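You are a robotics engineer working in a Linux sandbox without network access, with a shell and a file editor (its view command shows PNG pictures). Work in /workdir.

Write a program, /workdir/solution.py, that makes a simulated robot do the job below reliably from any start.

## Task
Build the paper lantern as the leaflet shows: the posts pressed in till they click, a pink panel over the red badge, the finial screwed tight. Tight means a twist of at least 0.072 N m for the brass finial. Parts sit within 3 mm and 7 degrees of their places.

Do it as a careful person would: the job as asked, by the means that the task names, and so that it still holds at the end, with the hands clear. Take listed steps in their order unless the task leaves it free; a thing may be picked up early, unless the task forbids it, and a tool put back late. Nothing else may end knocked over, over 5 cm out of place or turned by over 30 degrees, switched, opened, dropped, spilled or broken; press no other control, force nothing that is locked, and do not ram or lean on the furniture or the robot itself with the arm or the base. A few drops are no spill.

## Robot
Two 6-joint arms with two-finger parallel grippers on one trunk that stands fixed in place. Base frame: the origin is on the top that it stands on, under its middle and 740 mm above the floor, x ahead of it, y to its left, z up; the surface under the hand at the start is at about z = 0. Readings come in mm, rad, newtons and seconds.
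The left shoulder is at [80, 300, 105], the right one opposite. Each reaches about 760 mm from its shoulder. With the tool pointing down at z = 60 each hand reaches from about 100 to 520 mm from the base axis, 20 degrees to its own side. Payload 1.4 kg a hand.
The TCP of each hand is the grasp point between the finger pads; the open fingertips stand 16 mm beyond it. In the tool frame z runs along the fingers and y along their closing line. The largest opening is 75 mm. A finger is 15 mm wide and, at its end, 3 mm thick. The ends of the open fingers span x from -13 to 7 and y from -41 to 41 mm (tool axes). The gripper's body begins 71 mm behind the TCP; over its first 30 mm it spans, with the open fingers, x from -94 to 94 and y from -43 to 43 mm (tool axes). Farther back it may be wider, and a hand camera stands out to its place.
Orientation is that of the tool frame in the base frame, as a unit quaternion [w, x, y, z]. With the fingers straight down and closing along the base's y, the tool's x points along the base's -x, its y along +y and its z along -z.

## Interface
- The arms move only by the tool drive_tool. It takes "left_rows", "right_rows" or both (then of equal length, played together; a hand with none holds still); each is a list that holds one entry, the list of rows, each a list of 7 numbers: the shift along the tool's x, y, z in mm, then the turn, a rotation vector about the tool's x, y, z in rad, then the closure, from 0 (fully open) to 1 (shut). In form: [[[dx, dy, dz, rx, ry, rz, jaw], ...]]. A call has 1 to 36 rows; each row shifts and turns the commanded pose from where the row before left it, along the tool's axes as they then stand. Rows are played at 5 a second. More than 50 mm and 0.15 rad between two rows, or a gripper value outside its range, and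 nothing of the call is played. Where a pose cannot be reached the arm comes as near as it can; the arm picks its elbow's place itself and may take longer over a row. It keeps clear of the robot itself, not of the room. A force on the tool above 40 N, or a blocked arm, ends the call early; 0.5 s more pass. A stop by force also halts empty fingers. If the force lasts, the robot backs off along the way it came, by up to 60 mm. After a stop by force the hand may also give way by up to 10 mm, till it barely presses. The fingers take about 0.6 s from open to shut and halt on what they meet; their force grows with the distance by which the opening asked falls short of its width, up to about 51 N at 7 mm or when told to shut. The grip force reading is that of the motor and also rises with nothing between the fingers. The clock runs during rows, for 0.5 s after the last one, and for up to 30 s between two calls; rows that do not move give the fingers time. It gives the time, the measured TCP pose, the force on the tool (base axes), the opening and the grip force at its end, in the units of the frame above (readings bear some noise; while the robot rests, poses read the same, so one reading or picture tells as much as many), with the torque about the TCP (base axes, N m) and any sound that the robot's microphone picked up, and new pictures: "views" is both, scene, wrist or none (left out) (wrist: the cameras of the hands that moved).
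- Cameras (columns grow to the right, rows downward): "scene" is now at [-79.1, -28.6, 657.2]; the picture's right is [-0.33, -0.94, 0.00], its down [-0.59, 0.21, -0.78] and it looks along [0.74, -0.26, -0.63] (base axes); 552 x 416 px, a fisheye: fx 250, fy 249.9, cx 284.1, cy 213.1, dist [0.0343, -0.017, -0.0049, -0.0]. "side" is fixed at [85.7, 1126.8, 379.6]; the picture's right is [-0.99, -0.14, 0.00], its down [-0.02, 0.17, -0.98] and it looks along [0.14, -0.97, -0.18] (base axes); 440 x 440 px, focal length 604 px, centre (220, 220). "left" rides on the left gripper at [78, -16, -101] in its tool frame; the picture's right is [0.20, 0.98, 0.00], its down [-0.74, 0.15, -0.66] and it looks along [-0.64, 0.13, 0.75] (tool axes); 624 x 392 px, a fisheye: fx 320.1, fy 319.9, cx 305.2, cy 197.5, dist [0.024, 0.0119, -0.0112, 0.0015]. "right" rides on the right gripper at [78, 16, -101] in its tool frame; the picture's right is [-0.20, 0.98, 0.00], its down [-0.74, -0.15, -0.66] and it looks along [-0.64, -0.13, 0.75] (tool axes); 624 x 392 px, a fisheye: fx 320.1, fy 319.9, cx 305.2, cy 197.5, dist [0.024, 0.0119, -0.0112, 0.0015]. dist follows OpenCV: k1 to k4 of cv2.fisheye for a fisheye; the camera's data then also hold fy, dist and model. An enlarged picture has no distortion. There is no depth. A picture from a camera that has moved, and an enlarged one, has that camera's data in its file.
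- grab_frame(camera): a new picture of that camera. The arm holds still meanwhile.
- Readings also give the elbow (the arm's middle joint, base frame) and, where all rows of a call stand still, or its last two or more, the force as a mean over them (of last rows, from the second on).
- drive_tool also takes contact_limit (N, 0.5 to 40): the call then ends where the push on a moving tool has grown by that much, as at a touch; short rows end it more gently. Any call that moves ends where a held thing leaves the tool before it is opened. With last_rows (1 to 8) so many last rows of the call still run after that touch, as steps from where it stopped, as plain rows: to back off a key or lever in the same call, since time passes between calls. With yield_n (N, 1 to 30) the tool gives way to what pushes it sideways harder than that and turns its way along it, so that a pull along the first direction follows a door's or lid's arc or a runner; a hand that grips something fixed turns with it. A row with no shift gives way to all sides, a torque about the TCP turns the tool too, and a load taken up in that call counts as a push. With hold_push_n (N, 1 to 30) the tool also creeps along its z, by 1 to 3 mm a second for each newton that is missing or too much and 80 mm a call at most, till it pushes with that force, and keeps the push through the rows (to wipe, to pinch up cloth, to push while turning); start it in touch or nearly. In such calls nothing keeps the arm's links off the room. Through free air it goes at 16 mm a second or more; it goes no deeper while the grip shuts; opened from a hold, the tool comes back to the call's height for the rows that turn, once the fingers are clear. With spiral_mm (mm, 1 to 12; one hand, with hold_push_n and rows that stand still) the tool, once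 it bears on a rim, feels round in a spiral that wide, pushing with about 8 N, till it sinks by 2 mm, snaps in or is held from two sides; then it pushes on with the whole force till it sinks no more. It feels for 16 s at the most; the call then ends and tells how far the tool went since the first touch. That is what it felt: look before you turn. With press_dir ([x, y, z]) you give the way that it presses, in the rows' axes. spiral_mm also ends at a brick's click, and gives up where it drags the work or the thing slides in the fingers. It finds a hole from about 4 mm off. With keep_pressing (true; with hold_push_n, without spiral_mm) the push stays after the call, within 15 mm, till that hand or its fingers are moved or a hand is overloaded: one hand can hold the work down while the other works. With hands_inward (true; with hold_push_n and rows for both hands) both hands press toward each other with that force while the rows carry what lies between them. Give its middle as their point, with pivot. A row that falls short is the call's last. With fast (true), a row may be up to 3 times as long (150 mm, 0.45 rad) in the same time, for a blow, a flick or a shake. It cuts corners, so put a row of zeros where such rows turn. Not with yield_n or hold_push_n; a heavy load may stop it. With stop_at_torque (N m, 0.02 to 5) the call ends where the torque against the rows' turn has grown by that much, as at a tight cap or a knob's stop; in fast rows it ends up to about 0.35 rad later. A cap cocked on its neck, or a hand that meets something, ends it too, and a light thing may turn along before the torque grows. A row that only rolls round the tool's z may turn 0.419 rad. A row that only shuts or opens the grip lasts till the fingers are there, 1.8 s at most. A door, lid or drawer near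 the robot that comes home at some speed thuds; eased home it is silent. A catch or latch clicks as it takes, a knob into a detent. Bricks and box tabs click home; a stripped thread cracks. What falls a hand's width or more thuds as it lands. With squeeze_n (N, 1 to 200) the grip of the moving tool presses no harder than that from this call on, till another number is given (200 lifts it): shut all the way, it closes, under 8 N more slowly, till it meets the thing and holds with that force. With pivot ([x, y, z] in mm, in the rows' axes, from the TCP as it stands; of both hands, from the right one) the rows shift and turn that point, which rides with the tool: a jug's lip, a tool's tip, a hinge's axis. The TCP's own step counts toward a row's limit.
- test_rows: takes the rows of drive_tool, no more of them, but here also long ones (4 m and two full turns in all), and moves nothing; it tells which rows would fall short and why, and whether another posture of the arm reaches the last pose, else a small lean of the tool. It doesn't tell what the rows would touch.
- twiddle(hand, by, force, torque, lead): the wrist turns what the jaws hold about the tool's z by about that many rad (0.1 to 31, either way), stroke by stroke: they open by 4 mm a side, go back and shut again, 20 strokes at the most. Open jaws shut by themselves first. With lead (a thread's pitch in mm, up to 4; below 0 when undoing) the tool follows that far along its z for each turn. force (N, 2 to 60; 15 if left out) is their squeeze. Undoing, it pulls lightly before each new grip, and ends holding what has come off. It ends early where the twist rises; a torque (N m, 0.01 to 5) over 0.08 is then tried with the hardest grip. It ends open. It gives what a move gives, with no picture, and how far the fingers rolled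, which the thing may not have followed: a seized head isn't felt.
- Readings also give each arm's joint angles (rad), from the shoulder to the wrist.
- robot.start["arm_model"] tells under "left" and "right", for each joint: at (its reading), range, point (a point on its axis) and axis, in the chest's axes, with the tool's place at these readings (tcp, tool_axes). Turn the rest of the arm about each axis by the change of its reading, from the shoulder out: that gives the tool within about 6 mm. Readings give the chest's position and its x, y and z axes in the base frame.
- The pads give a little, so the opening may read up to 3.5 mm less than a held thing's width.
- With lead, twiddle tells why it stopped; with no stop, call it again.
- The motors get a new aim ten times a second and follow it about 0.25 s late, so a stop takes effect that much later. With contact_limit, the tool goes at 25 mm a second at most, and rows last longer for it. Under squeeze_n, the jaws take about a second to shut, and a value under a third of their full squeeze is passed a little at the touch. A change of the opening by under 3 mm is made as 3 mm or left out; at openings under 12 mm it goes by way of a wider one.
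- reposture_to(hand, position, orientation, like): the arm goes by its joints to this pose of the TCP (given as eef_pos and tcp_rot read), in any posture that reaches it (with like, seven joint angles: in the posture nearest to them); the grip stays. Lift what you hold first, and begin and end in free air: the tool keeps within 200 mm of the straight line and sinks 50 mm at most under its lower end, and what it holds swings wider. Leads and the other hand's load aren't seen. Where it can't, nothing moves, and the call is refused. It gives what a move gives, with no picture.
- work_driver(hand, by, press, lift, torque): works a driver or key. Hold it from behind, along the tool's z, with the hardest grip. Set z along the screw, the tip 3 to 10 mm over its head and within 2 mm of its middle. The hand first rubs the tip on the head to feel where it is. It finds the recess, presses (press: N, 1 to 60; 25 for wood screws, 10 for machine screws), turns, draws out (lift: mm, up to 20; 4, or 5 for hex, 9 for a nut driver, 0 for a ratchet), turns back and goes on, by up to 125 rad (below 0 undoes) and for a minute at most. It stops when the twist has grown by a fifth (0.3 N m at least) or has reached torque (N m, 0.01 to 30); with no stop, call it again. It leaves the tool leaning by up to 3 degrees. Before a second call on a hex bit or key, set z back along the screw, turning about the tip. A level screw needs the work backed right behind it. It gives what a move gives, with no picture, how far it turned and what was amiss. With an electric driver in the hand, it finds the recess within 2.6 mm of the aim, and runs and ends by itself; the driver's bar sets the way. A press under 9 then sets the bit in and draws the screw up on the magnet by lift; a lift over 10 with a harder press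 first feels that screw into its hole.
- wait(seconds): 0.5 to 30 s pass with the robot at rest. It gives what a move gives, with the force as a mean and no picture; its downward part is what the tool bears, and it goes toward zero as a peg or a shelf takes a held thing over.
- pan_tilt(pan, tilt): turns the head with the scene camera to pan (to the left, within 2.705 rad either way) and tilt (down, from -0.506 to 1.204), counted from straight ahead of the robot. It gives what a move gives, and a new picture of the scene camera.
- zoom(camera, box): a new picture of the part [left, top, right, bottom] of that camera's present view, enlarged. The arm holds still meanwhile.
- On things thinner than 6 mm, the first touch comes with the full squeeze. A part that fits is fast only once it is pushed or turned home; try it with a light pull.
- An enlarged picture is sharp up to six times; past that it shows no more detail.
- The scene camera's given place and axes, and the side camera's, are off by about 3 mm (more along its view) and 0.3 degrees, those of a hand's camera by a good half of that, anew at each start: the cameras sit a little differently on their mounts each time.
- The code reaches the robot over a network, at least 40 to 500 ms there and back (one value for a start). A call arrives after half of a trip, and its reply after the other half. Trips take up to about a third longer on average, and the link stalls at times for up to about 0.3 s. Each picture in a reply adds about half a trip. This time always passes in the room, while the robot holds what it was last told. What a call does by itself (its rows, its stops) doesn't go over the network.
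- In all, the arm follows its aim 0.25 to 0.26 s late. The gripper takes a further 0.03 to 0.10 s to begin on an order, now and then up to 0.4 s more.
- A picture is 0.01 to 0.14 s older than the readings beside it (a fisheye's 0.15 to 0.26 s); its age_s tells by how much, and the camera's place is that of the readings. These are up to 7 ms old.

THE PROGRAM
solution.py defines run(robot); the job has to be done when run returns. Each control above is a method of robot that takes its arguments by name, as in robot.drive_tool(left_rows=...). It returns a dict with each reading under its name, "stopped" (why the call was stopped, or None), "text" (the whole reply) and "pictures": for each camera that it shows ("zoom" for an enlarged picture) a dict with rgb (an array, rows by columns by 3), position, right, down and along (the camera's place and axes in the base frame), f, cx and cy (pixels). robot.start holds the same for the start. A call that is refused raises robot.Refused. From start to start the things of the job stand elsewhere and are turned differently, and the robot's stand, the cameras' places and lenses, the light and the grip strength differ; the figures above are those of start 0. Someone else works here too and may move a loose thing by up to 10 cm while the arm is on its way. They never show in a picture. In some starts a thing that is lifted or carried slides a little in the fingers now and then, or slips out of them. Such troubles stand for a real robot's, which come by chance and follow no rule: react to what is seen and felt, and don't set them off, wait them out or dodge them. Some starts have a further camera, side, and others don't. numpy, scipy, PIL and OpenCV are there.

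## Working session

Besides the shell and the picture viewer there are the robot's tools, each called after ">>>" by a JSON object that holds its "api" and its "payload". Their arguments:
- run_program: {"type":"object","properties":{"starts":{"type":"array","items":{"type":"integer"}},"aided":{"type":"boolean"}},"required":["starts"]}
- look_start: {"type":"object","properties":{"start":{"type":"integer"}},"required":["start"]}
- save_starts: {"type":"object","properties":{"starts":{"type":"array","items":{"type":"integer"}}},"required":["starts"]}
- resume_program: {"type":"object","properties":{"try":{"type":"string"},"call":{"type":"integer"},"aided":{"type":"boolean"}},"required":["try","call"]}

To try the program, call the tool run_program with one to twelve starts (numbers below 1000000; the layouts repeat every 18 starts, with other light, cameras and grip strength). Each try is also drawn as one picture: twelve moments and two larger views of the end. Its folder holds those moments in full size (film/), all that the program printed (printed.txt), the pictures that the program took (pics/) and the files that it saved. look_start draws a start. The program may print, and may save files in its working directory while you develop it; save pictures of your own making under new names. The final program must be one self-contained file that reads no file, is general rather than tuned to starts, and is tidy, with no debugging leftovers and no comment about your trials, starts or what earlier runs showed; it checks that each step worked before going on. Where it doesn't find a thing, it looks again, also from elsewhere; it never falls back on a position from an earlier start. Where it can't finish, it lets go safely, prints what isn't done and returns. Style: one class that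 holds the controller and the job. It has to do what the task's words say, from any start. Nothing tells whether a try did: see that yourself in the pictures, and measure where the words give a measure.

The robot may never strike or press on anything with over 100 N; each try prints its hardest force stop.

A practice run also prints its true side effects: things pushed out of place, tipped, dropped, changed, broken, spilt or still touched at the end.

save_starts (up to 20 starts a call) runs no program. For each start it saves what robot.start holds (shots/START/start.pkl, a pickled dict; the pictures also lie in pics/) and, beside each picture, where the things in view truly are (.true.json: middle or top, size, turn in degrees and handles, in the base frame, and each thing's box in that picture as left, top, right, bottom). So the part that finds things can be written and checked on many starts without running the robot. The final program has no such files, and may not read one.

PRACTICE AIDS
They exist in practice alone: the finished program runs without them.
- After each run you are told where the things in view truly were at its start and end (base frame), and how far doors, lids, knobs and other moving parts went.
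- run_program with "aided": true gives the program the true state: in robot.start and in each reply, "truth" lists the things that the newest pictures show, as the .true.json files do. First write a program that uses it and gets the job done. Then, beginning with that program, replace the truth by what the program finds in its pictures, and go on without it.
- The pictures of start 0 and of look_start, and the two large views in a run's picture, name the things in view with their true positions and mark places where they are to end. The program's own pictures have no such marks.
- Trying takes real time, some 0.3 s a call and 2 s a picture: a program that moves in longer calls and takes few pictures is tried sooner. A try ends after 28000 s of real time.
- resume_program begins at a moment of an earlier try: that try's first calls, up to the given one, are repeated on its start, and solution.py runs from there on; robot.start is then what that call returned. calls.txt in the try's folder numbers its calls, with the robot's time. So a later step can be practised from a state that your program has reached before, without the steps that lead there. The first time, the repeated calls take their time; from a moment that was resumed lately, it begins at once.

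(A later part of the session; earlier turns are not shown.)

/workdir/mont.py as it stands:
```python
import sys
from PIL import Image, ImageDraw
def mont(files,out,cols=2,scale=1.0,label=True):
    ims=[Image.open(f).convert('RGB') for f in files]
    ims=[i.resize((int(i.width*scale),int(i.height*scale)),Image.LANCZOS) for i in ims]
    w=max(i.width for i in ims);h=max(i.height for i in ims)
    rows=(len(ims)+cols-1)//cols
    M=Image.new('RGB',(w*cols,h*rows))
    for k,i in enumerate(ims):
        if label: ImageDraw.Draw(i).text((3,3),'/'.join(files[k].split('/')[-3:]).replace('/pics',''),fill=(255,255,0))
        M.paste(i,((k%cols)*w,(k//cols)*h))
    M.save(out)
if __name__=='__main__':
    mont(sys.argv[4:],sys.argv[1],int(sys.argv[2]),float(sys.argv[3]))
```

```bash
cd /workdir && grep -n "^35[1-9]\|^36[0-9]\|^370" runs/037_start1025/calls.txt | cut -c1-140; python mont.py tmp/m.png 3 0.8 runs/037_start1025/fit_351r.jpg runs/037_start1025/fit_357s.jpg runs/037_start1025/fit_359c.jpg runs/037_start1025/fit_366r.jpg runs/037_start1025/fit_368s.jpg runs/037_start1025/fit_370c.jpg; cat devlib.py | head -150
```

```text
351:351 628.9 s grab_frame
352:352 630.1 s drive_tool
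353:353 631.9 s drive_tool
354:354 633.9 s drive_tool
355:355 637.6 s drive_tool
356:356 640.6 s drive_tool
357:357 640.7 s zoom
358:358 641.1 s grab_frame
359:359 641.2 s zoom
360:360 643.6 s drive_tool
361:361 645.4 s drive_tool
362:362 647.2 s drive_tool
363:363 649.0 s drive_tool
364:364 650.8 s drive_tool
365:365 652.8 s drive_tool
366:366 652.9 s grab_frame
367:367 654.5 s drive_tool
368:368 654.6 s zoom
369:369 654.9 s grab_frame
370:370 655.0 s zoom
import pickle,glob,json,time,traceback,os
np.set_printoptions(precision=2,suppress=True,linewidth=200)
NAMES={'lantern base':'base','lantern panel':'panel','battery tea light':'light','top frame':'frame','lantern roof':'roof','lantern post':'post','brass finial':'finial'}
LOGF=open('log.txt','w')
def say(*a):print(*a,file=LOGF,flush=True)
def vals(a):return ' '.join('%.1f'%v for v in a)
def g6(d):return vals(d[:3])+' | '+vals(d[3:]/DEG)
LIMIT=[1100]
class Proxy:
    def __init__(s,robot,calls=0):s.r=robot;s.start=robot.start;s.Refused=robot.Refused;s.calls=calls;s.log=[];s.clock=0;s.truth=[];s.pics=0
    def __getattr__(s,n):
        f=getattr(s.r,n)
        def g(**k):
            if s.calls>=LIMIT[0]:raise RuntimeError('call limit')
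            r=f(**k);s.calls+=1;s.clock=r.get('clock',s.clock);s.last=r;s.pics+=len(r.get('pictures',{}))
            if r.get('truth'):s.truth=r['truth']
            s.log.append((s.calls,n,k,{a:b for a,b in r.items() if a not in('pictures','truth')}))
            extra=[l for l in r['text'].split('\n') if any(w in l.lower() for w in('sound','heard','stop','click','thud','crack','short','microph')) and 'stops so far' not in l]
            if extra:say('   #%d'%s.calls,n,extra)
            return r
        return g
class Dev(LanternBuilder):
    def tag(s):return '#%d t%.0f'%(s.robot.calls,s.robot.clock)
    def measure(s,picture,name,*a,**k):
        before=s.relation(picture['node'],name)[0];global LASTFIT;LASTFIT=None;t0=time.process_time()
        r=super().measure(picture,name,*a,**k);f=LASTFIT
        if f:
            say('  ',s.tag(),'see',picture['node'],name,r,'sc %.2f sh %d su %.0f'%(f.score,f.shown,f.surprise),'d',g6(gap(before,s.relation(picture['node'],name)[0])),'cpu %.2f'%(time.process_time()-t0))
            if 'draw' not in picture:picture['draw']=(255*(picture['rgb']/255.)**.7).astype(np.uint8)
            for u in f.line.pixels[::2]:cv2.circle(picture['draw'],tuple(np.round(u).astype(int)),0,(0,255,0) if r else (255,0,0),-1)
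            cv2.imwrite('fit_%03d%s.jpg'%(s.robot.calls,picture['node'][0]),picture['draw'][...,::-1],[1,92])
        return r
    def follow(s,arm,Q,*a,**k):
        r=super().follow(arm,Q,*a,**k)
        say('  ',s.tag(),arm.side[0],'move',len(Q),'at',vals(s.where(arm.side)[:3,3]),'qerr',vals((s.posture(arm)-Q[-1])*1e3),'way',arm.way.astype(int),'trim',vals(arm.trim*1e3),'off',vals(s.where(arm.side)[:3,3]-tool_at(arm.foot.local,Q[-1])[:3,3]),'F',vals(arm.force),'w',arm.width)
        return r
    def lower(s,arm,*a,**k):
        super().lower(arm,*a,**k);s.note('   lower',a,'rel',g6(gap(s.seat_of(arm.load),s.where(arm.load.name))))
    def line_up(s,arm,*a,**k):
        super().line_up(arm,*a,**k);s.note('   lined',arm.aside,'rel',g6(gap(s.seat_of(arm.load),s.where(arm.load.name))))
    def slot_in(s,arm,*a):
        r=super().slot_in(arm,*a);s.note('   SLOT',r,'rel',g6(s.off_seat(arm.load)));return r
    def measure_movable(s,pics,part,*a):
        before=part.local;r=super().measure_movable(pics,part,*a);d=gap(before,part.local)
        if length(d[:3])>2 or length(d[3:])>.025:s.note('=== MOVED',part.name,g6(d))
        return r
    def sight_finial(s,arm):
        r=super().sight_finial(arm);s.note('   sighted',r,'rel',g6(gap(s.seat_of(s.parts['finial']),s.where('finial'))));s.versus('finial');return r
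    def stroke(s,st,h):
        r=super().stroke(st,h);s.note('   STROKE',r,'h %.2f'%h,s.yaws(st) if h<.8 else '');return r
    def yaws(s,st):
        if not s.robot.truth:return ''
        s.robot.grab_frame(camera=st.arm.side);return [(t['name'][-5:],t['yaw'],t['tilt'],t['centre'][2]) for t in s.robot.truth if t['name'] in('lantern base','lantern roof','brass finial')]
    def feel_twist(s,st,sq,*a):
        r=super().feel_twist(st,sq,*a);s.note('   FEEL',sq,'%.3f'%r,s.yaws(st) if sq else '');return r
    def twist_at(s,st,hd):
        r=super().twist_at(st,hd);s.note('   TWIST %.3f'%r,'w',st.arm.width,'hd %.0f'%(hd/DEG),'g',s.robot.last[st.arm.side+'_grasp_force']);return r
    def rests_on(s,name,*a,**k):
        before=s.where(name);super().rests_on(name,*a,**k);s.note('   rests',name,a,g6(gap(before,s.where(name))))
    def sight_load(s,arm):
        r=super().sight_load(arm);s.note('   sighted',r,'rel',g6(gap(s.seat_of(arm.load),s.where(arm.load.name))));s.versus(arm.load.name);return r
    def pick(s,part,arm,grip,*a,**k):
        s.note('=== pick',part.name,arm.side,'tilt %.0f'%(np.arccos(-grip[2,2])/DEG),'z %.0f'%grip[2,3]);return super().pick(part,arm,grip,*a,**k)
    def shift_lantern(s,plan):
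        s.checkpoint('shift%d'%s.robot.calls);s.note('=== SHIFT',plan.arm.side,plan.post.name,g6(gap(s.where('base'),plan.goal)));s.versus('base')
        super().shift_lantern(plan);s.note('=== SHIFTED',g6(gap(s.where('base'),plan.goal)));s.versus('base')
    def lose(s,part):
        s.note('=== LOSE',part.name);s.versus(part.name);super().lose(part)
    def recover(s):
        if s.lost:s.checkpoint('lost%d'%s.robot.calls)
        super().recover()
    def place(s,arm,*a,**k):
        part=arm.load;s.note('=== place',part.name);super().place(arm,*a,**k)
        s.note('placed',part.name,g6(gap(part.seat,part.local)));s.versus(part.name);s.checkpoint(part.name.replace(' ',''))
    def note(s,*a):say(s.tag(),*a)
    def versus(s,name):
        k=s.parts[name].kind;m=s.middle(name);c=[t for t in s.robot.truth if NAMES.get(t['name'])==k]
        if c:
            t=min(c,key=lambda t:length(t['centre']-m));say('   truth',name,t['centre'],t['yaw'],t['tilt'],'est',vals(m),'%.1f %.1f'%(heading(s.where(name))/DEG,lean(s.where(name))/DEG))
    def checkpoint(s,tag):
        r=s.robot;s.robot=None;pickle.dump((r.calls,s.__dict__),open('ck_%s.pkl'%tag,'wb'));s.robot=r;s.note('checkpoint',tag,'call',r.calls)
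    def fit_loose(s,picture,kind,place):
        f=super().fit_loose(picture,kind,place)
        s.note('   loose',kind,picture['node'],'f%d'%picture['f'],vals(place),f and 'merit %.2f score %.2f share %.2f at %s lean %.0f'%(f.merit,f.score,f.share,vals(f.T[:3,3]),lean(f.T)/DEG));return f
_fo=fit_outline
def fit_outline(*a,**k):
    global LASTFIT
    LASTFIT=_fo(*a,**k);return LASTFIT
_print=print
def print(*a,**k):
    _print(*a,**k)
    if 'file' not in k:_print('=== PRINT',*a,file=LOGF,flush=True)
def begin(robot,ck=None):
    if not ck:return Dev(Proxy(robot))
    calls,d=pickle.load(open(ck,'rb'));b=Dev.__new__(Dev);b.__dict__.update(d);b.robot=Proxy(robot,calls);b.kinds=make_kinds();b.__dict__.setdefault('shifts',int(d.get('shifted',0)))
    return b
def guarded(b,f):
    t0=time.time()
    try:f(b)
    except Exception:say(traceback.format_exc());print(traceback.format_exc()[-400:])
    pickle.dump(b.robot.log,open('log.pkl','wb'));b.checkpoint('end');print('calls',b.robot.calls,'pics',b.robot.pics,'clock',b.robot.clock,'real %.0f'%(time.time()-t0))
def _build(s):
    try:LanternBuilder.build(s)
    except Exception:say(traceback.format_exc());raise
Dev.build=_build
```

View /workdir/tmp/m.png

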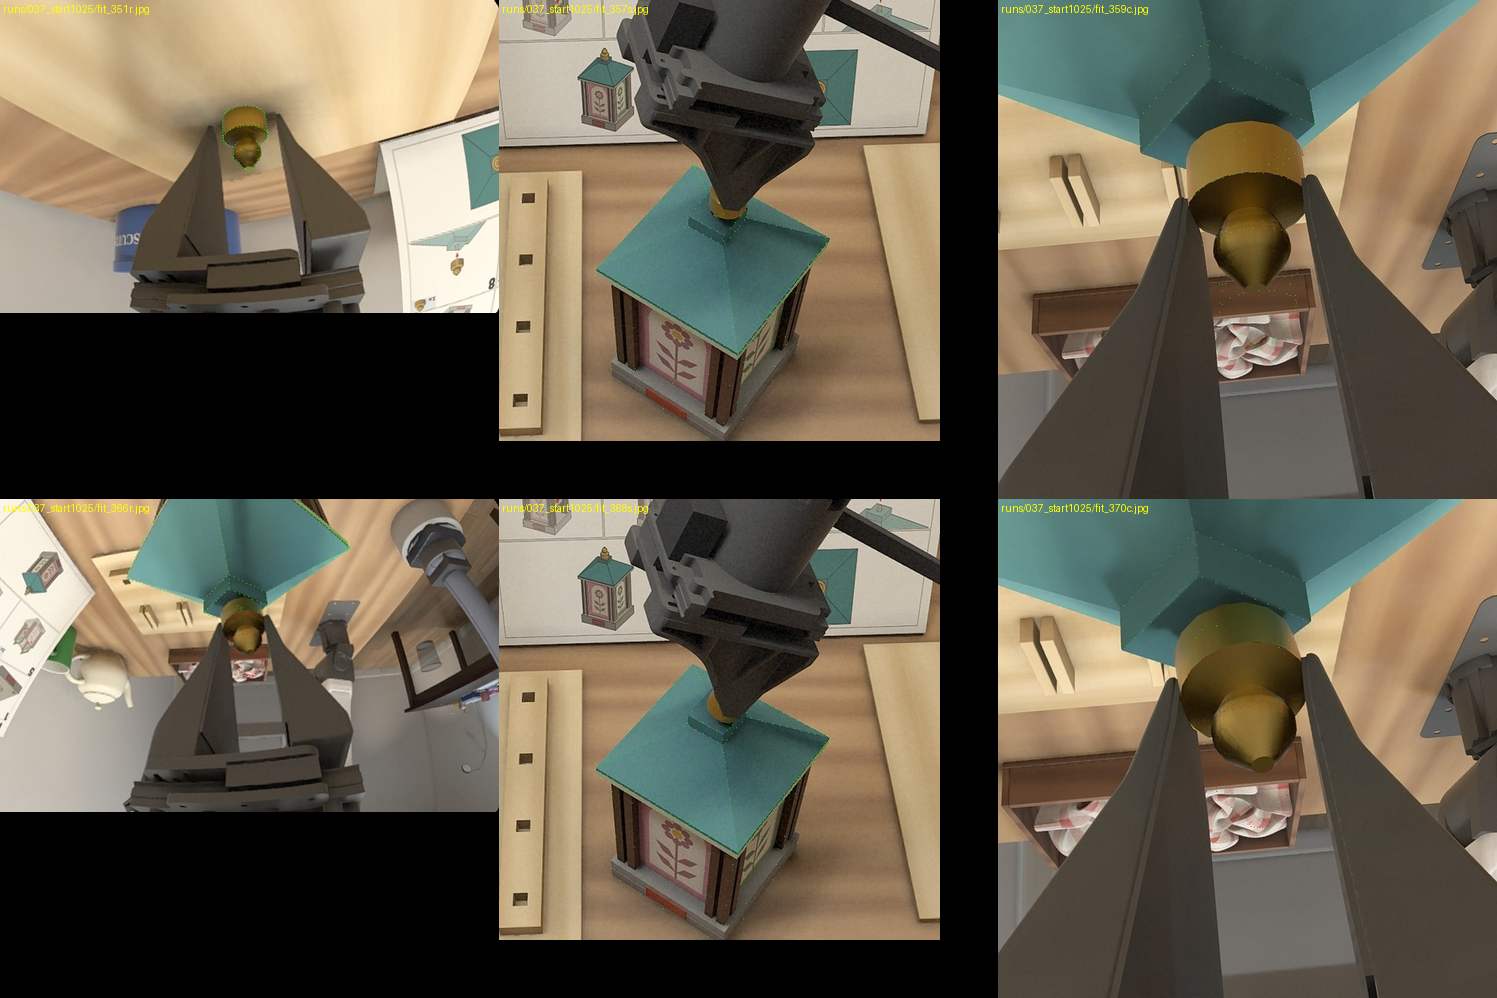

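```bash
cd /workdir && awk '/=== SHIFT right/{c++} c==1' runs/037_start1023/log.txt | cut -c1-200 | grep -v "see " | head -24; echo; for d in runs/03[57]_*; do awk '/=== pick finial/{n++; s=""} /see close-up finial/{if(s==""){s=$0; last=s}} END{print FILENAME, last}' $d/log.txt | cut -c1-150; done; echo; grep -h "MOVED" runs/03[1357]_*/log.txt | grep -v base | awk '{$1="";$2="";$3="";print}' | sort | head -70
```

```text
#263 t515 === SHIFT right post 1 -0.0 36.0 0.0 | -0.0 -0.0 0.0
   truth base [210.0, -90.0, 13.0] -58.0 0 est 210.0 -91.1 13.1 -58.0 0.0
   #264 t528 r move 9 at 243.6 -154.6 224.7 qerr 2.9 -0.1 -2.8 0.6 -1.9 -2.6 way [-1 -1 -1  1 -1 -1] trim 0.1 2.5 -1.9 -2.1 -3.4 -0.6 off -0.5 0.8 1.0 F -3.1 3.0 -5.5 w 39.7
   #265 t532 r move 17 at 256.0 -178.3 121.9 qerr -5.2 0.2 -0.6 -2.3 -1.2 -6.9 way [-1  1  1  1 -1 -1] trim 0.1 1.5 -1.1 -1.3 -2.1 -0.3 off 1.4 -0.4 0.4 F -0.3 1.9 1.7 w 39.7
   #266 t535 r move 7 at 216.1 -181.5 96.3 qerr -8.6 9.6 -3.5 4.3 3.6 -8.7 way [-1  1 -1  1 -1  1] trim 0.0 0.9 -0.7 -0.8 -1.2 -0.2 off 1.3 -1.6 -0.8 F -2.6 1.4 -2.4 w 39.7
   #268 t538 r move 7 at 196.9 -151.9 62.1 qerr -7.3 2.7 -6.0 12.0 2.4 -14.8 way [ 1 -1  1 -1 -1  1] trim 0.0 0.9 -0.7 -0.8 -1.2 -0.2 off 0.9 -1.4 1.0 F 6.0 -1.6 1.8 w 39.7
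   #270 t539 r move 1 at 196.3 -151.2 61.9 qerr -3.6 3.0 -5.4 9.1 1.5 -8.0 way [ 1 -1  1 -1 -1  1] trim 3.7 -0.4 2.3 -6.8 -2.5 7.2 off 0.4 -0.7 0.8 F 4.6 -2.1 1.8 w 39.7
   #272 t544 r move 13 at 202.6 -144.5 69.4 qerr -6.5 -23.2 0.6 126.3 1.4 8.3 way [ 1  1 -1 -1 -1  1] trim 3.7 -0.4 2.3 -6.8 -2.5 7.2 off -23.9 -13.1 7.6 F -8.3 -6.8 7.4 w 17.3
   #273 t545 r move 1 at 203.0 -144.1 69.5 qerr -5.1 -20.3 -2.3 126.6 1.4 8.6 way [ 1  1 -1 -1 -1 -1] trim 6.9 11.1 2.0 -40.0 -3.1 3.0 off -23.5 -12.6 7.7 F -7.1 -8.1 10.8 w 17.4
   #274 t546 r move 1 at 202.3 -144.1 68.5 qerr -3.9 -16.8 -0.3 126.9 1.4 3.4 way [ 1  1  1 -1 -1 -1] trim 9.5 21.3 3.2 -40.0 -3.8 -1.3 off -24.2 -12.6 6.7 F -6.5 -10.6 13.0 w 17.5
   #275 t548 r move 1 at 202.3 -144.0 68.3 qerr -3.1 -13.3 -2.1 128.9 1.4 0.3 way [ 1  1  1 -1 -1 -1] trim 11.4 29.7 3.4 -40.0 -4.5 -3.0 off -24.3 -12.5 6.5 F -5.0 -10.6 14.8 w 17.5
   #276 t549 r move 1 at 200.4 -144.6 69.8 qerr 1.3 -4.1 -1.7 11.2 -0.0 0.0 way [ 1  1  1 -1 -1 -1] trim 3.7 -0.4 2.3 -6.8 -2.5 7.2 off -1.9 -0.6 1.5 F 1.7 -3.7 3.8 w 17.6
   #278 t553 r move 7 at 220.9 -171.8 104.8 qerr 3.6 1.7 2.2 -2.7 -1.6 -0.0 way [-1  1 -1  1  1 -1] trim 3.7 -0.4 2.3 -6.8 -2.5 7.2 off -0.5 0.8 -0.8 F -3.6 0.5 -1.8 w 39.6
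#280 t553 === MOVED base 3.0 2.7 0.0 | -0.0 0.0 0.1
#280 t553 === SHIFTED 0.4 33.9 -0.0 | -0.0 -0.0 0.0
   truth base [212.0, -89.0, 13.0] -58.0 0 est 211.6 -89.6 13.1 -58.1 0.0
#280 t553 checkpoint shift280 call 280

runs/035_start1008/log.txt    #361 t639 see close-up finial True sc 0.86 sh 563 su 0 d -0.2 0.2 -0.7 | -0.3 -0.4 0.0 cpu 0.16
runs/035_start1009/log.txt 
runs/035_start1010/log.txt    #360 t671 see close-up finial True sc 0.85 sh 541 su 1 d 1.3 -0.3 -0.0 | -0.5 -1.9 0.0 cpu 0.16
runs/035_start1012/log.txt    #350 t686 see close-up finial True sc 0.77 sh 529 su 0 d -0.4 0.2 -0.6 | 0.1 -0.4 0.0 cpu 0.24
runs/035_start1013/log.txt    #343 t662 see close-up finial True sc 0.91 sh 553 su 2 d 0.9 -1.0 1.3 | 0.4 0.3 -0.0 cpu 0.07
runs/035_start1014/log.txt    #342 t665 see close-up finial True sc 0.83 sh 611 su 0 d 0.1 -0.2 0.4 | 0.0 -0.4 -0.0 cpu 0.17
runs/035_start1015/log.txt    #361 t626 see close-up finial True sc 0.86 sh 534 su 1 d 1.2 -0.2 0.1 | -0.5 -1.7 0.0 cpu 0.16
runs/035_start1016/log.txt    #369 t761 see close-up finial True sc 0.91 sh 528 su 3 d 1.1 -0.4 1.3 | -0.7 -0.9 0.1 cpu 0.07
runs/035_start1017/log.txt    #379 t720 see close-up finial True sc 0.91 sh 556 su 1 d 0.8 -0.9 0.9 | -0.1 -0.0 -0.0 cpu 0.07
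runs/035_start1018/log.txt    #406 t866 see close-up finial True sc 0.87 sh 558 su 1 d 1.5 0.1 -0.0 | -0.1 -0.5 0.0 cpu 0.10
runs/035_start1019/log.txt    #374 t758 see close-up finial True sc 0.83 sh 529 su 1 d 0.7 -0.3 0.2 | 0.4 1.6 -0.0 cpu 0.19
runs/037_start1009/log.txt    #353 t591 see close-up finial True sc 0.86 sh 531 su 3 d 2.4 -0.2 1.2 | -0.2 -1.3 -0.0 cpu 0.17
runs/037_start1020/log.txt    #366 t734 see close-up finial True sc 0.85 sh 522 su 1 d 2.1 -0.1 0.3 | -0.1 -1.2 -0.0 cpu 0.14
runs/037_start1021/log.txt    #333 t595 see close-up finial True sc 0.85 sh 534 su 1 d -0.2 -0.0 -0.8 | -0.2 0.4 0.0 cpu 0.16
runs/037_start1022/log.txt    #352 t765 see close-up finial True sc 0.88 sh 534 su 2 d 1.6 -0.6 -0.2 | -0.1 -0.1 0.1 cpu 0.11
runs/037_start1023/log.txt    #426 t823 see close-up finial True sc 0.83 sh 520 su 1 d 1.5 -0.3 -0.2 | -0.5 -1.2 0.0 cpu 0.17
runs/037_start1024/log.txt    #389 t686 see close-up finial True sc 0.81 sh 538 su 1 d 1.5 -0.4 -0.4 | -0.5 -1.8 0.0 cpu 0.23
runs/037_start1025/log.txt    #359 t641 see close-up finial True sc 0.48 sh 519 su 6 d 1.3 -0.6 3.4 | -0.0 0.1 -0.0 cpu 0.24
runs/037_start1026/log.txt    #326 t601 see close-up finial True sc 0.88 sh 530 su 1 d 1.1 -0.6 0.3 | -0.6 -0.8 0.0 cpu 0.12
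runs/037_start1031/log.txt    #389 t702 see close-up finial True sc 0.89 sh 554 su 1 d 0.5 0.1 -0.2 | -0.5 -0.5 0.1 cpu 0.10
runs/037_start1034/log.txt    #333 t621 see close-up finial True sc 0.89 sh 532 su 6 d 1.1 -0.7 3.1 | -0.8 -0.6 0.1 cpu 0.11
runs/037_start1035/log.txt    #423 t833 see close-up finial True sc 0.86 sh 564 su 0 d 0.2 0.1 -0.3 | -0.2 -0.3 0.0 cpu 0.14

   MOVED finial -0.2 -2.4 0.6 | 0.2 -0.0 0.2
   MOVED finial -0.5 3.5 -4.8 | -1.4 -0.3 -0.1
   MOVED finial -1.1 8.1 -1.5 | -1.4 -0.3 -0.6
   MOVED finial -1.4 -0.3 -3.0 | 0.0 -0.8 -0.1
   MOVED finial -1.6 0.2 -1.4 | -0.1 -0.1 0.9
   MOVED finial -1.7 -4.4 0.3 | 1.7 0.1 -0.2
   MOVED finial -1.8 0.9 -0.1 | -0.0 -0.0 -0.1
   MOVED finial -1.9 -2.6 -0.9 | -0.0 -0.1 1.0
   MOVED finial -2.2 -7.7 -3.4 | 1.4 -0.4 0.0
   MOVED finial -2.4 -6.9 -2.1 | 2.0 0.0 -0.2
   MOVED finial -2.7 -1.4 2.7 | 0.3 -0.5 0.1
   MOVED finial -2.9 -2.3 -1.2 | -0.1 -0.1 1.3
   MOVED finial -3.0 -2.2 0.0 | -0.0 -0.0 0.2
   MOVED finial -3.0 -2.5 -1.2 | 0.0 -0.2 0.1
   MOVED finial -3.3 -0.5 3.2 | -0.2 -0.4 -0.1
   MOVED finial -4.5 -2.6 -5.1 | 0.8 -1.0 -0.4
   MOVED finial -5.0 -6.4 -0.2 | 0.3 -0.6 0.3
   MOVED finial -8.1 8.6 -3.7 | -0.9 -0.6 -0.1
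   MOVED finial 0.0 5.8 -2.4 | -0.1 -0.9 -0.5
   MOVED finial 0.2 4.8 -2.7 | -0.1 -0.7 -0.5
   MOVED finial 1.7 2.6 -0.5 | -0.0 0.1 0.1
   MOVED finial 1.9 -3.1 3.6 | 0.2 0.1 0.0
   MOVED finial 2.1 -0.7 2.0 | -0.1 -0.3 -0.0
   MOVED finial 2.1 -1.8 0.5 | 0.1 -0.0 0.2
   MOVED finial 2.3 -1.5 1.0 | -0.2 -0.2 -0.1
   MOVED finial 2.3 -1.5 1.2 | -0.3 -0.3 -0.1
   MOVED finial 2.6 -2.8 0.8 | -0.1 -0.0 0.0
   MOVED finial 2.7 3.0 -0.4 | -0.2 0.2 0.0
   MOVED finial 2.8 -1.9 1.8 | 0.1 -0.0 -0.0
   MOVED finial 3.0 4.1 2.1 | 0.9 -0.2 0.2
   MOVED finial 3.1 -0.8 -3.7 | 0.1 1.0 0.0
   MOVED finial 3.1 -1.9 2.3 | -0.3 -0.0 -0.2
   MOVED finial 3.2 4.1 2.3 | 0.5 0.1 -0.0
   MOVED finial 3.3 -2.6 -3.6 | 0.2 0.6 0.1
   MOVED finial 3.4 0.7 -3.5 | -0.3 1.1 -0.0
   MOVED finial 3.6 -2.2 2.4 | 0.1 -0.1 -0.0
   MOVED finial 3.6 -3.3 1.7 | -0.3 -0.0 0.3
   MOVED finial 3.8 -3.2 2.5 | -0.5 -0.3 -0.0
   MOVED finial 3.9 4.5 -0.7 | 0.4 -0.5 -0.2
   MOVED frame -0.0 0.9 2.6 | -0.2 0.0 0.0
   MOVED frame -0.1 -2.6 -0.7 | -0.1 -0.1 -0.1
   MOVED frame -0.1 0.3 -0.1 | 0.5 2.0 -1.1
   MOVED frame -0.4 -1.9 0.7 | -0.1 0.1 -0.6
   MOVED frame -0.6 0.2 0.1 | 0.0 -0.0 1.4
   MOVED frame -0.7 0.8 0.1 | 0.2 0.3 1.9
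   MOVED frame -2.0 -1.0 -0.2 | 0.1 0.2 0.1
   MOVED frame 0.0 -0.1 -0.1 | -0.2 0.1 -1.7
   MOVED frame 0.3 -0.1 0.6 | -0.1 0.0 3.0
   MOVED frame 0.3 -0.3 0.2 | -0.1 -0.2 -1.6
   MOVED frame 0.5 -0.5 -23.2 | -0.1 -0.1 -0.2
   MOVED frame 0.7 -0.8 1.6 | -0.2 -0.3 -1.5
   MOVED green panel 3 -0.0 0.1 0.0 | -2.0 -0.0 -0.3
   MOVED green panel 3 -0.0 0.2 -2.1 | 0.1 0.2 -0.3
   MOVED green panel 3 -0.1 -0.2 0.0 | -2.1 0.0 0.1
   MOVED green panel 3 -0.1 -0.2 0.0 | -2.2 0.0 0.1
   MOVED green panel 3 -0.1 -0.3 0.0 | -1.9 0.0 -0.1
   MOVED green panel 3 -0.1 -0.3 0.0 | -2.2 -0.0 0.0
   MOVED green panel 3 -0.1 -0.3 0.0 | -2.2 -0.0 0.2
   MOVED green panel 3 -0.1 -0.4 0.0 | -2.0 -0.0 -0.1
   MOVED green panel 3 -0.1 -0.4 0.0 | -2.1 0.0 -0.2
   MOVED green panel 3 -0.1 -0.5 0.0 | -2.1 0.0 -0.0
   MOVED green panel 3 -0.1 0.0 0.0 | -1.8 -0.0 0.1
   MOVED green panel 3 -0.1 0.1 0.0 | -1.8 -0.0 0.2
   MOVED green panel 3 -0.1 0.5 0.0 | -1.6 0.0 -0.1
   MOVED green panel 3 -0.1 0.5 0.0 | -2.1 -0.0 -0.1
   MOVED green panel 3 -0.1 0.7 0.0 | -2.7 -0.0 -0.2
   MOVED green panel 3 -0.2 -0.6 0.0 | -1.9 0.0 -0.0
   MOVED green panel 3 -0.3 -0.5 0.0 | -2.1 -0.0 0.0
   MOVED green panel 3 -0.6 0.2 -2.3 | 0.1 0.7 0.3
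   MOVED green panel 3 -0.7 -0.0 2.1 | -0.0 0.1 0.0
```

```bash
cd /workdir && cat src/g_move.py src/k_find.py
```

```text
    # ------------------------------------------------------------ keeping clear

    def obstacles(self, skip=()):
        """The boxes to keep clear of: the surroundings, the bounds at the sides, the parts."""
        blocks = [*SURROUNDINGS, block(2000, 100, 0, 1500, (0, self.right_bound - 100))]
        if self.left_bound is not None:
            blocks.append(block(1000, 300, 0, 58, (1180, self.left_bound + 300)))
        if self.unseen():
            blocks.append(block(300, 2000, 0, 66, (400, 0)))
        for name, part in self.parts.items():
            if name not in skip:
                T = self.where(name)
                blocks += [(T @ B, half) for B, half in self.kinds[part.kind].blocks]
        return blocks + self.racks

    def clearance(self, arm, Q, hand, blocks, other_arm=True):
        """The least free distance of the arm in each posture, from all or just the other's foot."""
        other = self.other(arm)
        middles, radii = body_balls(arm.foot.local, Q, hand)
        theirs, sizes = body_balls(other.foot.local, self.posture(other), HAND_BULK)
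        theirs, sizes = (theirs[0], sizes) if other_arm else (theirs[0, :2], sizes[:2])
        gaps = [(distance_to_block(middles[:, 2:], *B) - radii[2:]).min(1) for B in blocks]
        own = length(middles[:, 18:, None] - middles[:, None, :6]) - radii[18:, None] - radii[:6]
        between_arms = length(middles[:, :, None] - theirs) - radii[:, None] - sizes
        return np.min(gaps + [own.min((1, 2)) - 10, between_arms.min((1, 2)) - 25], 0)

    def other(self, arm):
        return self.arms['left' if arm.side == 'right' else 'right']

    def hand_with_load(self, arm):
        hand = hand_balls(arm.side, max(arm.width, 75 * (1 - arm.jaw)))
        if arm.load:
            balls = self.kinds[arm.load.kind].balls
            hand = np.r_[hand, np.c_[apply(arm.load.local, balls[:, :3]), balls[:, 3]]]
        return hand

    def room(self, arm, Q):
        return joint_room(Q - arm.offset - arm.sag * weight_torques(np.nan_to_num(Q)))

    def find_way(self, arm, goal):
        """Postures from here to the goal, joined by free straight moves of the joints."""
        ends = np.array([self.posture(arm), goal])
        hand = self.hand_with_load(arm)
        blocks = self.obstacles([arm.load.name] if arm.load else [])
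        tight = self.clearance(arm, ends, hand, blocks)
        tools = tool_at(arm.foot.local, ends)
        places = tools[:, :3, 3]

        def free(Q):
            away = length(tool_at(arm.foot.local, Q)[:, None, :3, 3] - places)
            need = np.minimum((np.minimum(.7 * tight, tight - 1) + .15 * away).min(1), 22)
            return self.clearance(arm, Q, hand, blocks) > need

        def distance(a, b):
            return length((a - b) * [450, 400, 300, 200, 170, 100])

        def leg_is_free(a, b):
            return free(np.linspace(a, b, 3 + int(distance(a, b) / 14))).all()

        if leg_is_free(*ends):
            return [goal]
        exits = joints_for(arm.foot.local, np.concatenate(
            [raised(up) @ tools @ raised(-back)
             for up, back in ((50, 0), (0, 50), (100, 0), (30, 80))]))
        exits = exits[self.room(arm, exits) > .02]
        for spread in (.12, .3, .5, .2, .4, .7):
            share = np.clip(self.random.uniform(-.4, 1.4, (70, 1)), 0, 1)
            lifts = self.random.uniform(0, 1, (70, 1)) * [0, -.4, -.2, 0, 0, 0]
            scatter = spread * self.random.normal(size=(70, 6))
            stops = ends[0] + share * (goal - ends[0]) + lifts + scatter
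            stops = np.clip(stops, JOINT_LOW + .06 + arm.offset, JOINT_HIGH - .06 + arm.offset)
            stops = np.r_[exits, stops]
            stops = np.r_[ends, stops[free(stops)]]
            cost = distance(stops[:, None], stops) + 60
            cost[0, 1] = cost[1, 0] = np.inf
            proven = set()
            for _ in range(120):
                before, way = dijkstra(cost, indices=1, return_predecessors=True)[1], [0]
                if before[0] < 0:
                    break
                while way[-1] != 1:
                    way.append(before[way[-1]])
                for leg in zip(way, way[1:]):
                    if leg not in proven and not leg_is_free(*stops[list(leg)]):
                        cost[leg] = cost[leg[::-1]] = np.inf
                        break
                    proven.add(leg)
                else:
                    return list(stops[way[1:]])
        raise Setback(f'no free way for the {arm.side} arm')

    # ------------------------------------------------------------ moving

    def play(self, arm, aims, rest=1, **options):
        """Plays commanded poses, one a row, and then rests for some rows."""
        aims = [arm.aim, *aims]
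        aims += aims[-1:] * rest
        for i in range(0, len(aims) - 1, 36):
            batch = aims[i:i + 37]
            rows = [[*map(float, gap(a, b)), float(arm.jaw)] for a, b in zip(batch, batch[1:])]
            reply = self.take(self.robot.drive_tool(**{arm.side + '_rows': [rows]}, **options))
            arm.aim = batch[-1]
            short = not reply['stopped'] and 'out of reach' in reply['text']
            if reply['stopped'] or short:
                arm.aim, arm.way = tool_at(ARM_FOOT[arm.side], arm.q), np.zeros(6)
            if short:
                self.aim_at_reading(arm, reply)
            if arm.load and (arm.width < arm.hold.width / 2 or 'left the tool' in reply['text']):
                name = arm.load.name
                self.lose(arm.load)
                raise Setback(f'the {name} has slipped from the fingers')
            if reply['stopped']:
                raise Setback(f'the {arm.side} arm was {reply["stopped"]}')
            if short:
                raise Setback(f'the {arm.side} arm cannot go all the way')
        return reply

    def aim_at_reading(self, arm, reply):
        """Makes the commanded pose, unknown after a row that fell short, the measured one."""
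        keys = {'position': 'eef_pos', 'orientation': 'tcp_rot', 'like': 'joint angles'}
        read = {name: [*map(float, reply[f'{arm.side}_{key}'])] for name, key in keys.items()}
        with suppress(self.robot.Refused):
            self.take(self.robot.reposture_to(hand=arm.side, **read))

    def follow(self, arm, Q, rest=1, push=0., **options):
        """Moves through true postures, one a row, leading each joint by its friction and play."""
        if np.isnan(Q).any():
            raise Setback(f'the {arm.side} arm cannot reach')
        commands, last = [], self.posture(arm)
        for q in Q:
            arm.way = np.where(abs(q - last) > 4e-4, np.sign(q - last), arm.way)
            commands.append(q + (JOINT_LAG + JOINT_PLAY) * arm.way)
            last = q
        commands = np.array(commands) - self.misreading(arm, np.asarray(Q)) + arm.trim + push
        commands = np.clip(commands, JOINT_LOW, JOINT_HIGH)
        aims = []
        for T in tool_at(ARM_FOOT[arm.side], commands):
            last = aims[-1] if aims else arm.aim
            step = gap(last, T)
            count = int(max(length(step[:3]) / 46, length(step[3:]) / .14)) + 1
            aims += [between(last, T, k / count) for k in range(1, count)] + [T]
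        reply = self.play(arm, aims, rest, **options)
        arm.missed = Q[-1] - self.posture(arm)
        return reply

    def travel(self, arm, goal):
        """Goes to a true posture by a free way."""
        last, stops = self.posture(arm), self.find_way(arm, goal)
        for stop in stops:
            poses = tool_at(arm.foot.local, np.linspace(last, stop, 11))
            steps = np.array([gap(a, b) for a, b in zip(poses, poses[1:])])
            rows = 3 + int(12 * (length(steps.reshape(-1, 2, 3)) / [40, .125]).max())
            share = np.linspace(0, 1, rows + 1)[1:, None]
            share -= np.sin(2 * np.pi * share) / (2 * np.pi) * .25
            arm.trim = arm.trim * .6
            self.follow(arm, last + share * (stop - last), rest=int(stop is stops[-1]))
            last = stop

    def line_to(self, arm, T, step):
        """The true postures along the straight way to a tool pose, a step apart."""
        here = self.where(arm.side)
        away = gap(here, T)
        count = 1 + int(max(length(away[:3]), 120 * length(away[3:])) / step)
        Q = joints_for(arm.foot.local, np.array([between(here, T, (k + 1) / count)
                                                 for k in range(count)]))
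        if self.room(arm, Q).min() < -.01:
            raise Setback(f'the {arm.side} arm cannot reach')
        return Q

    def reach(self, arm, T):
        return self.line_to(arm, T, 1e4)[0]

    def glide(self, arm, T, step=8, **options):
        return self.follow(arm, self.line_to(arm, T, step), **options)

    def settle(self, arm, goal, within, point=(0, 0, 0), tries=5):
        """Works the joints' friction off till this point of the tool is where the goal has it."""
        T = tool_at(arm.foot.local, goal)
        for _ in range(tries):
            here = self.where(arm.side)
            off = length((apply(here, point) - apply(T, point)) * [1, 1, .4])
            if off < within and length(gap(here, T)[3:]) < .012 * within:
                return
            arm.trim = np.clip(arm.trim + .5 * arm.missed, -.04, .04)
            self.follow(arm, [goal])

    def set_jaws(self, arm, opening, **options):
        arm.jaw = 1 - opening / 75
        return self.play(arm, [], rest=2, **options)

    def way_back(self, arm, T, distance):
        """The postures from a tool pose back along the fingers, as far as the arm reaches."""
        backs = np.array([raised(-back) for back in np.linspace(0, distance, 8)])
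        Q = joints_for(arm.foot.local, T @ backs)
        return Q[:max(1, (np.minimum.accumulate(self.room(arm, Q)) > -.01).sum())]

    def draw_back(self, arm, wider=0):
        """Opens the hand that stands round a part and draws it back as far as it can."""
        hold, arm.hold = arm.hold, None
        self.set_jaws(arm, hold.opening + wider)
        way = self.way_back(arm, self.where(arm.side), hold.back)[1:]
        if len(way):
            self.follow(arm, way)
    # ------------------------------------------------------------ finding the parts

    def patches(self, picture, kind):
        """The places on the table where a patch of a part's colour and size shows, with a merit."""
        step, look, hides = 3, LOOKS[kind], self.hider(picture['node'], kind)
        grid = np.stack(np.meshgrid(np.arange(0, 600., step), np.arange(-800, 750., step),
                                    look.height), -1)[:, :, 0]
        points = apply(inv(self.where(picture['node'])), grid)
        mask = tinted(picture, project(picture, points), look.tints) & (points[..., 2] > 0)
        mask[mask] = ~hides(points[mask])
        near = cv2.GaussianBlur(mask.astype(np.float32), (0, 0), look.radius * .5 / step)
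        r = int(2 * look.radius / step)
        padded = np.pad(near, r, 'edge')
        around = np.sort([np.roll(padded, np.int64(spot[:2]), (0, 1))[r:-r, r:-r]
                          for spot in ring(r, 0, sides=8)], 0)
        merit = near - around[:7].mean(0)
        x, y = grid[..., 0], grid[..., 1]
        peaks = (merit == cv2.dilate(merit, np.ones((15, 15)))) & (merit > .1)
        peaks &= (x < 535) & (y > -765) & ((x > 100) | (abs(abs(y) - 300) > 120))
        if self.left_bound is not None:
            peaks &= y < self.left_bound
        return zip(merit[peaks], grid[peaks] * [1, 1, 0])

    def fit_loose(self, picture, kind, place):
        """The best fit of a loose part near this place; its merit counts edges and colour."""
        look, shape = LOOKS[kind], self.shape_of(kind)
        before = heading(self.where(kind)) if kind == 'base' and kind in self.lost else 0
        C, hides = self.where(picture['node']), self.hider(picture['node'], kind)
        view, trials = suited(picture, kind), []
        slopes = self.relation(picture['node'], None)[1]
        for stance in look.stances:
            T = inv(C) @ pose(place, (0, 0, before)) @ stance
            axes, sway = adjoint(inv(stance) @ pose(stance[:3, 3])), adjoint(inv(C @ T)) @ slopes
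            reach = picture['f'] * (6 + .7 * look.radius) / length(T[:3, 3])
            T, merit = slide_onto_edges(view, shape, T, axes[:, :2] @ axes[:, :2].T, hides, reach)
            spread = axes @ np.diag(look.doubt ** 2) @ axes.T + sway @ self.covariance @ sway.T
            trials.append((merit, T, spread))
        trials.sort(key=lambda trial: -trial[0])
        fits = [fit_outline(view, shape, T, spread, hides, 1) for _, T, spread in trials[:5]]
        fits = [fit for fit in fits if fit and fit.shown > 50]
        for fit in fits:
            rim, outward = fit.line.pixels[fit.line.rim], fit.line.normal[fit.line.rim]
            inside, outside = (tinted(picture, rim + way * outward, look.tints) for way in (-4, 4))
            colour = (inside.sum() - outside.sum()) / max(len(rim), 1)
            fit.merit += .15 if shape.half[2] > 60 else .4 * min(colour, .6)
            if kind == 'finial':
                fit.merit += .22 * hole_shows(picture, fit.T)
            whole = outline(view, shape, fit.T, lambda points: np.zeros(len(points), bool))
            fit.share = fit.line.size.sum() / whole.size.sum()
            fit.T = C @ fit.T
        return max(fits, key=lambda fit: fit.merit, default=None)

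    def confirm(self, picture, kind, place):
        """Fits a loose part near this place, closely; if it is there, it joins the estimate."""
        fit = self.fit_loose(picture, kind, place)
        shape, faint = self.shape_of(kind), self.kinds[kind].faint
        if not fit or fit.merit < .7 - faint:
            return False
        middle = self.hints[kind] = apply(fit.T, shape.middle)
        if picture['node'] == 'scene':
            picture = self.snap('scene', middle, 1.15 * length(shape.half) + 35)
            fit = self.fit_loose(picture, kind, place if kind == 'kit' else middle * [1, 1, 0])
        if not fit or fit.merit < .84 - faint or fit.share < .5:
            return False
        T, look = fit.T, LOOKS[kind]
        self.add_part(kind, kind, T, np.maximum([8, 8, 4, .02, .02, .08], look.doubt))
        if kind in ('base', 'kit'):
            self.rests_on(kind, 0)
        if not self.measure(picture, kind) or (kind == 'kit' and not self.unpack_kit(picture)):
            self.parts.pop(kind, None)
            return False
        if kind == 'base':
            self.badge_seen &= bool(self.seated('post'))
            self.read_badge(picture)
        if kind == 'roof':
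            if lean(T) < .03 and (self.spare is None or T[2, 3] > BOARD / 2):
                self.rests_on(kind, BOARD)
            if self.spare is None:
                self.spare = self.where(kind)[:3, 3]
            self.right_bound = min(self.right_bound, T[1, 3] - 290)
        at_spare = self.spare is not None and length(T[:3, 3] - self.spare) < 40
        if kind == 'finial' and lean(T) < .2 and at_spare:
            self.rests_on(kind, self.spare[2])
        self.right_bound = min(self.right_bound, T[1, 3] - 120)
        return True

    def unpack_kit(self, picture):
        """Takes the posts and panels of their board as parts, if the panels' colours show."""
        kit, C = self.where('kit'), self.where(picture['node'])
        sorts = []
        for x in RACK_PLACES:
            rim = [(x + 2, 112 + y, z) for y in (-32, 32) for z in range(92, 114, 3)]
            pixels = project(picture, apply(inv(C) @ kit, rim))
            pink, green = (tinted(picture, pixels, [tint]).sum() for tint in (PINK, GREEN))
            sorts.append('pink panel' if pink > green else 'green panel' if green > pink else None)
        left_over = [sort for sort in ('pink panel', 'green panel') if sorts.count(sort) < 2]
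        if sorts.count(None) == len(left_over) == 1:
            sorts[sorts.index(None)] = left_over[0]
        if not sorts.count('pink panel') == sorts.count('green panel') == 2:
            return False
        del self.parts['kit']
        self.left_bound = kit[1, 3] + 200
        self.racks = [(kit @ T, half) for T, half in
                      [block(150, 120, 0, 8, (0, 72)), block(142, 14, 0, 24)]
                      + [block(11, 34, 0, 27, (x, 112)) for x in RACK_PLACES]]
        for k, (x, sort) in enumerate(zip(RACK_PLACES, sorts), 1):
            post = self.add_part(f'post {k}', 'post', pose((x, 0, 12)),
                                 [.7, .7, .5, .01, .01, .02], 'kit')
            post.buried, post.home = 26, post.local
            panel = self.add_part(f'{sort} {k}', 'panel', pose((x, 112, 8), (0, 0, -np.pi / 2)),
                                  [.8, 1.5, .5, .01, .04, .02], 'kit')
            panel.buried, panel.home, panel.sort = 29, panel.local, sort
        return True

    def read_badge(self, picture):
        """Turns the base's frame so that its badge is on the -y side, once the badge shows."""
        if self.badge_seen:
            return
        base = self.parts['base']
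        spots = [(x, -56.5, z) for x in range(-15, 16, 5) for z in (12, 15, 18)]
        for turn in turns(4):
            T = inv(self.where(picture['node'])) @ base.local @ turn
            facing = inv(T)[1, 3] < -80
            if facing and tinted(picture, project(picture, apply(T, spots)), [RED]).mean() > .4:
                A = adjoint(inv(turn))
                base.local, self.badge_seen = base.local @ turn, True
                self.covariance[base.states] = A @ self.covariance[base.states]
                self.covariance[:, base.states] = self.covariance[:, base.states] @ A.T
                for part in self.parts.values():
                    if part.parent == 'base':
                        part.local, part.seat = inv(turn) @ part.local, inv(turn) @ part.seat
                return

    def seek_badge(self):
        """Looks round the base for its badge, with either hand's camera."""
        arm = self.arms[self.random.choice(list(self.arms))]
        self.make_way(arm, 'base')
        self.calibrate(arm)
        if not self.badge_seen:
            raise Setback('cannot find the badge', weight=2)

    def search_pictures(self, pictures, kinds):
        """Looks for the kinds in the pictures. Returns the missing ones."""
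        missing = []
        for kind in kinds:
            found = sorted(((merit, k, place) for k, picture in enumerate(pictures)
                            for merit, place in self.patches(self.recall(picture), kind)),
                           key=lambda patch: -patch[0])
            found = [(k, place) for _, k, place in found[:6]]
            if kind == 'base' and kind in self.lost:
                spots = self.lost[kind] * [1, 1, 0] + ([(0, 0, 0)] + ring(65, 0, sides=6))
                found = [(k, spot) for spot in spots for k in range(len(pictures))] + found
            if not any(self.confirm(self.recall(pictures[k]), kind, place) for k, place in found):
                missing.append(kind)
        return missing

    def find(self, kinds, near=None):
        """Looks for loose parts over the table, round after round with the arms elsewhere."""
        table = np.array([(x, y, 20.) for x in range(70, 520, 30) for y in range(-720, 620, 30)])
        worth = np.ones(len(table)) if near is None else .01 + (length(table - near) < 150)
        for round_ in range(6):
            self.hints = {}
            if self.left_bound is not None:
                worth *= table[:, 1] < self.left_bound
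            for arm in self.arms.values():
                self.park(arm, table, worth)
            shown = ~self.hider('scene', None)(apply(inv(self.where('scene')), table))
            pictures, least = [], .1 * worth[shown].sum()
            for y in (-500, -180, 150, 450):
                tile = shown & (abs(table[:, 1] - y) < 225)
                if worth[tile & (abs(table[:, 1] - y) < 165)].sum() > least:
                    pictures.append((self.snap('scene', np.array([290., y, 30]), 270), tile))
            for _, tile in pictures:
                worth[tile] *= .1
            kinds = self.search_pictures([picture for picture, _ in pictures], kinds)
            worth /= worth.sum()
            for kind in set(kinds) & set(self.hints):
                around = length(table - self.hints[kind]) < LOOKS[kind].radius + 35
                worth += .5 * around / max(around.sum(), 1)
            if kinds and round_ > 1 and 'base' in self.parts:
                spot = table[np.argmax(worth * self.random.uniform(.7, 1, len(worth)))]
                worth[length(table - spot) < 120] *= .3
                kinds = self.search_pictures(self.peer_at(spot), kinds)
            if not kinds:
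                return
        raise Setback('cannot find the ' + ', the '.join(kinds), weight=3)

    def find_on_seat(self, part):
        """Tells if a part that was lost over its seat has come down on it."""
        for arm in self.arms.values():
            self.make_way(arm, 'base')
        self.parts[part.name] = part
        self.attach(part, 'base', part.seat, SEATED)
        well = None
        try:
            picture = self.snap('scene', self.middle(part.name), 125)
            well = self.sits_well(part, [picture], expected=False)
        finally:
            if well is None:
                self.lose(part)
        if well is not None and part.kind != 'finial' and (not well or part.kind == 'post'):
            self.unseat(part)
        return well is not None

    def find_again(self, part, near):
        """Looks for a lost part: on its seat, over the table or where it stood on the board."""
        if 'base' in self.parts and self.near_seat(part, 30) and self.find_on_seat(part):
            return
        if part.kind in LOOKS:
            return self.find([part.kind], near)
        sort, home = part.sort, self.where('kit') @ part.home
        for arm in self.arms.values():
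            self.park(arm, apply(home, self.kinds[part.kind].balls[:, :3]))
        self.add_part(part.name, part.kind, part.home, [2, 2, 1, .02, .04, .03], 'kit')
        part.sort, part.buried = sort, 28
        if not self.look('scene', [part.name], 110)[0]:
            del self.parts[part.name]
            raise Setback(f'cannot find the {part.name}', weight=4)

    def peer_at(self, point):
        """Pictures of a place from the hand that is nearer to it."""
        arm = self.arms['left' if point[1] > 0 else 'right']
        if not arm.calibrated:
            self.make_way(arm, 'base')
            self.calibrate(arm)
        Q = self.viewpoints(arm, point, 200, 400, 30)
        if arm.load or not len(Q):
            return []
        arm.jaw = 0
        self.travel(arm, Q[length(Q - self.posture(arm)).argmin()])
        return [self.snap(arm.side)]

    def survey(self):
        """Lifts the hands over whatever may stand on the table, and finds the parts."""
        if not self.racks:
            self.racks = [block(200, 2000, 0, 142, (350, 0))]
            for arm in self.arms.values():
                lifts = np.linspace(0, .3, 5)[1:, None] * [0, 1, 0, 0, 0, 0]
                self.follow(arm, self.posture(arm) - lifts, 0)
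        self.find(self.unseen())

    def unseen(self):
        seen = [*self.parts, *self.lost] + ['kit'] * (self.left_bound is not None)
        return [kind for kind in LOOKS if kind not in seen]
```

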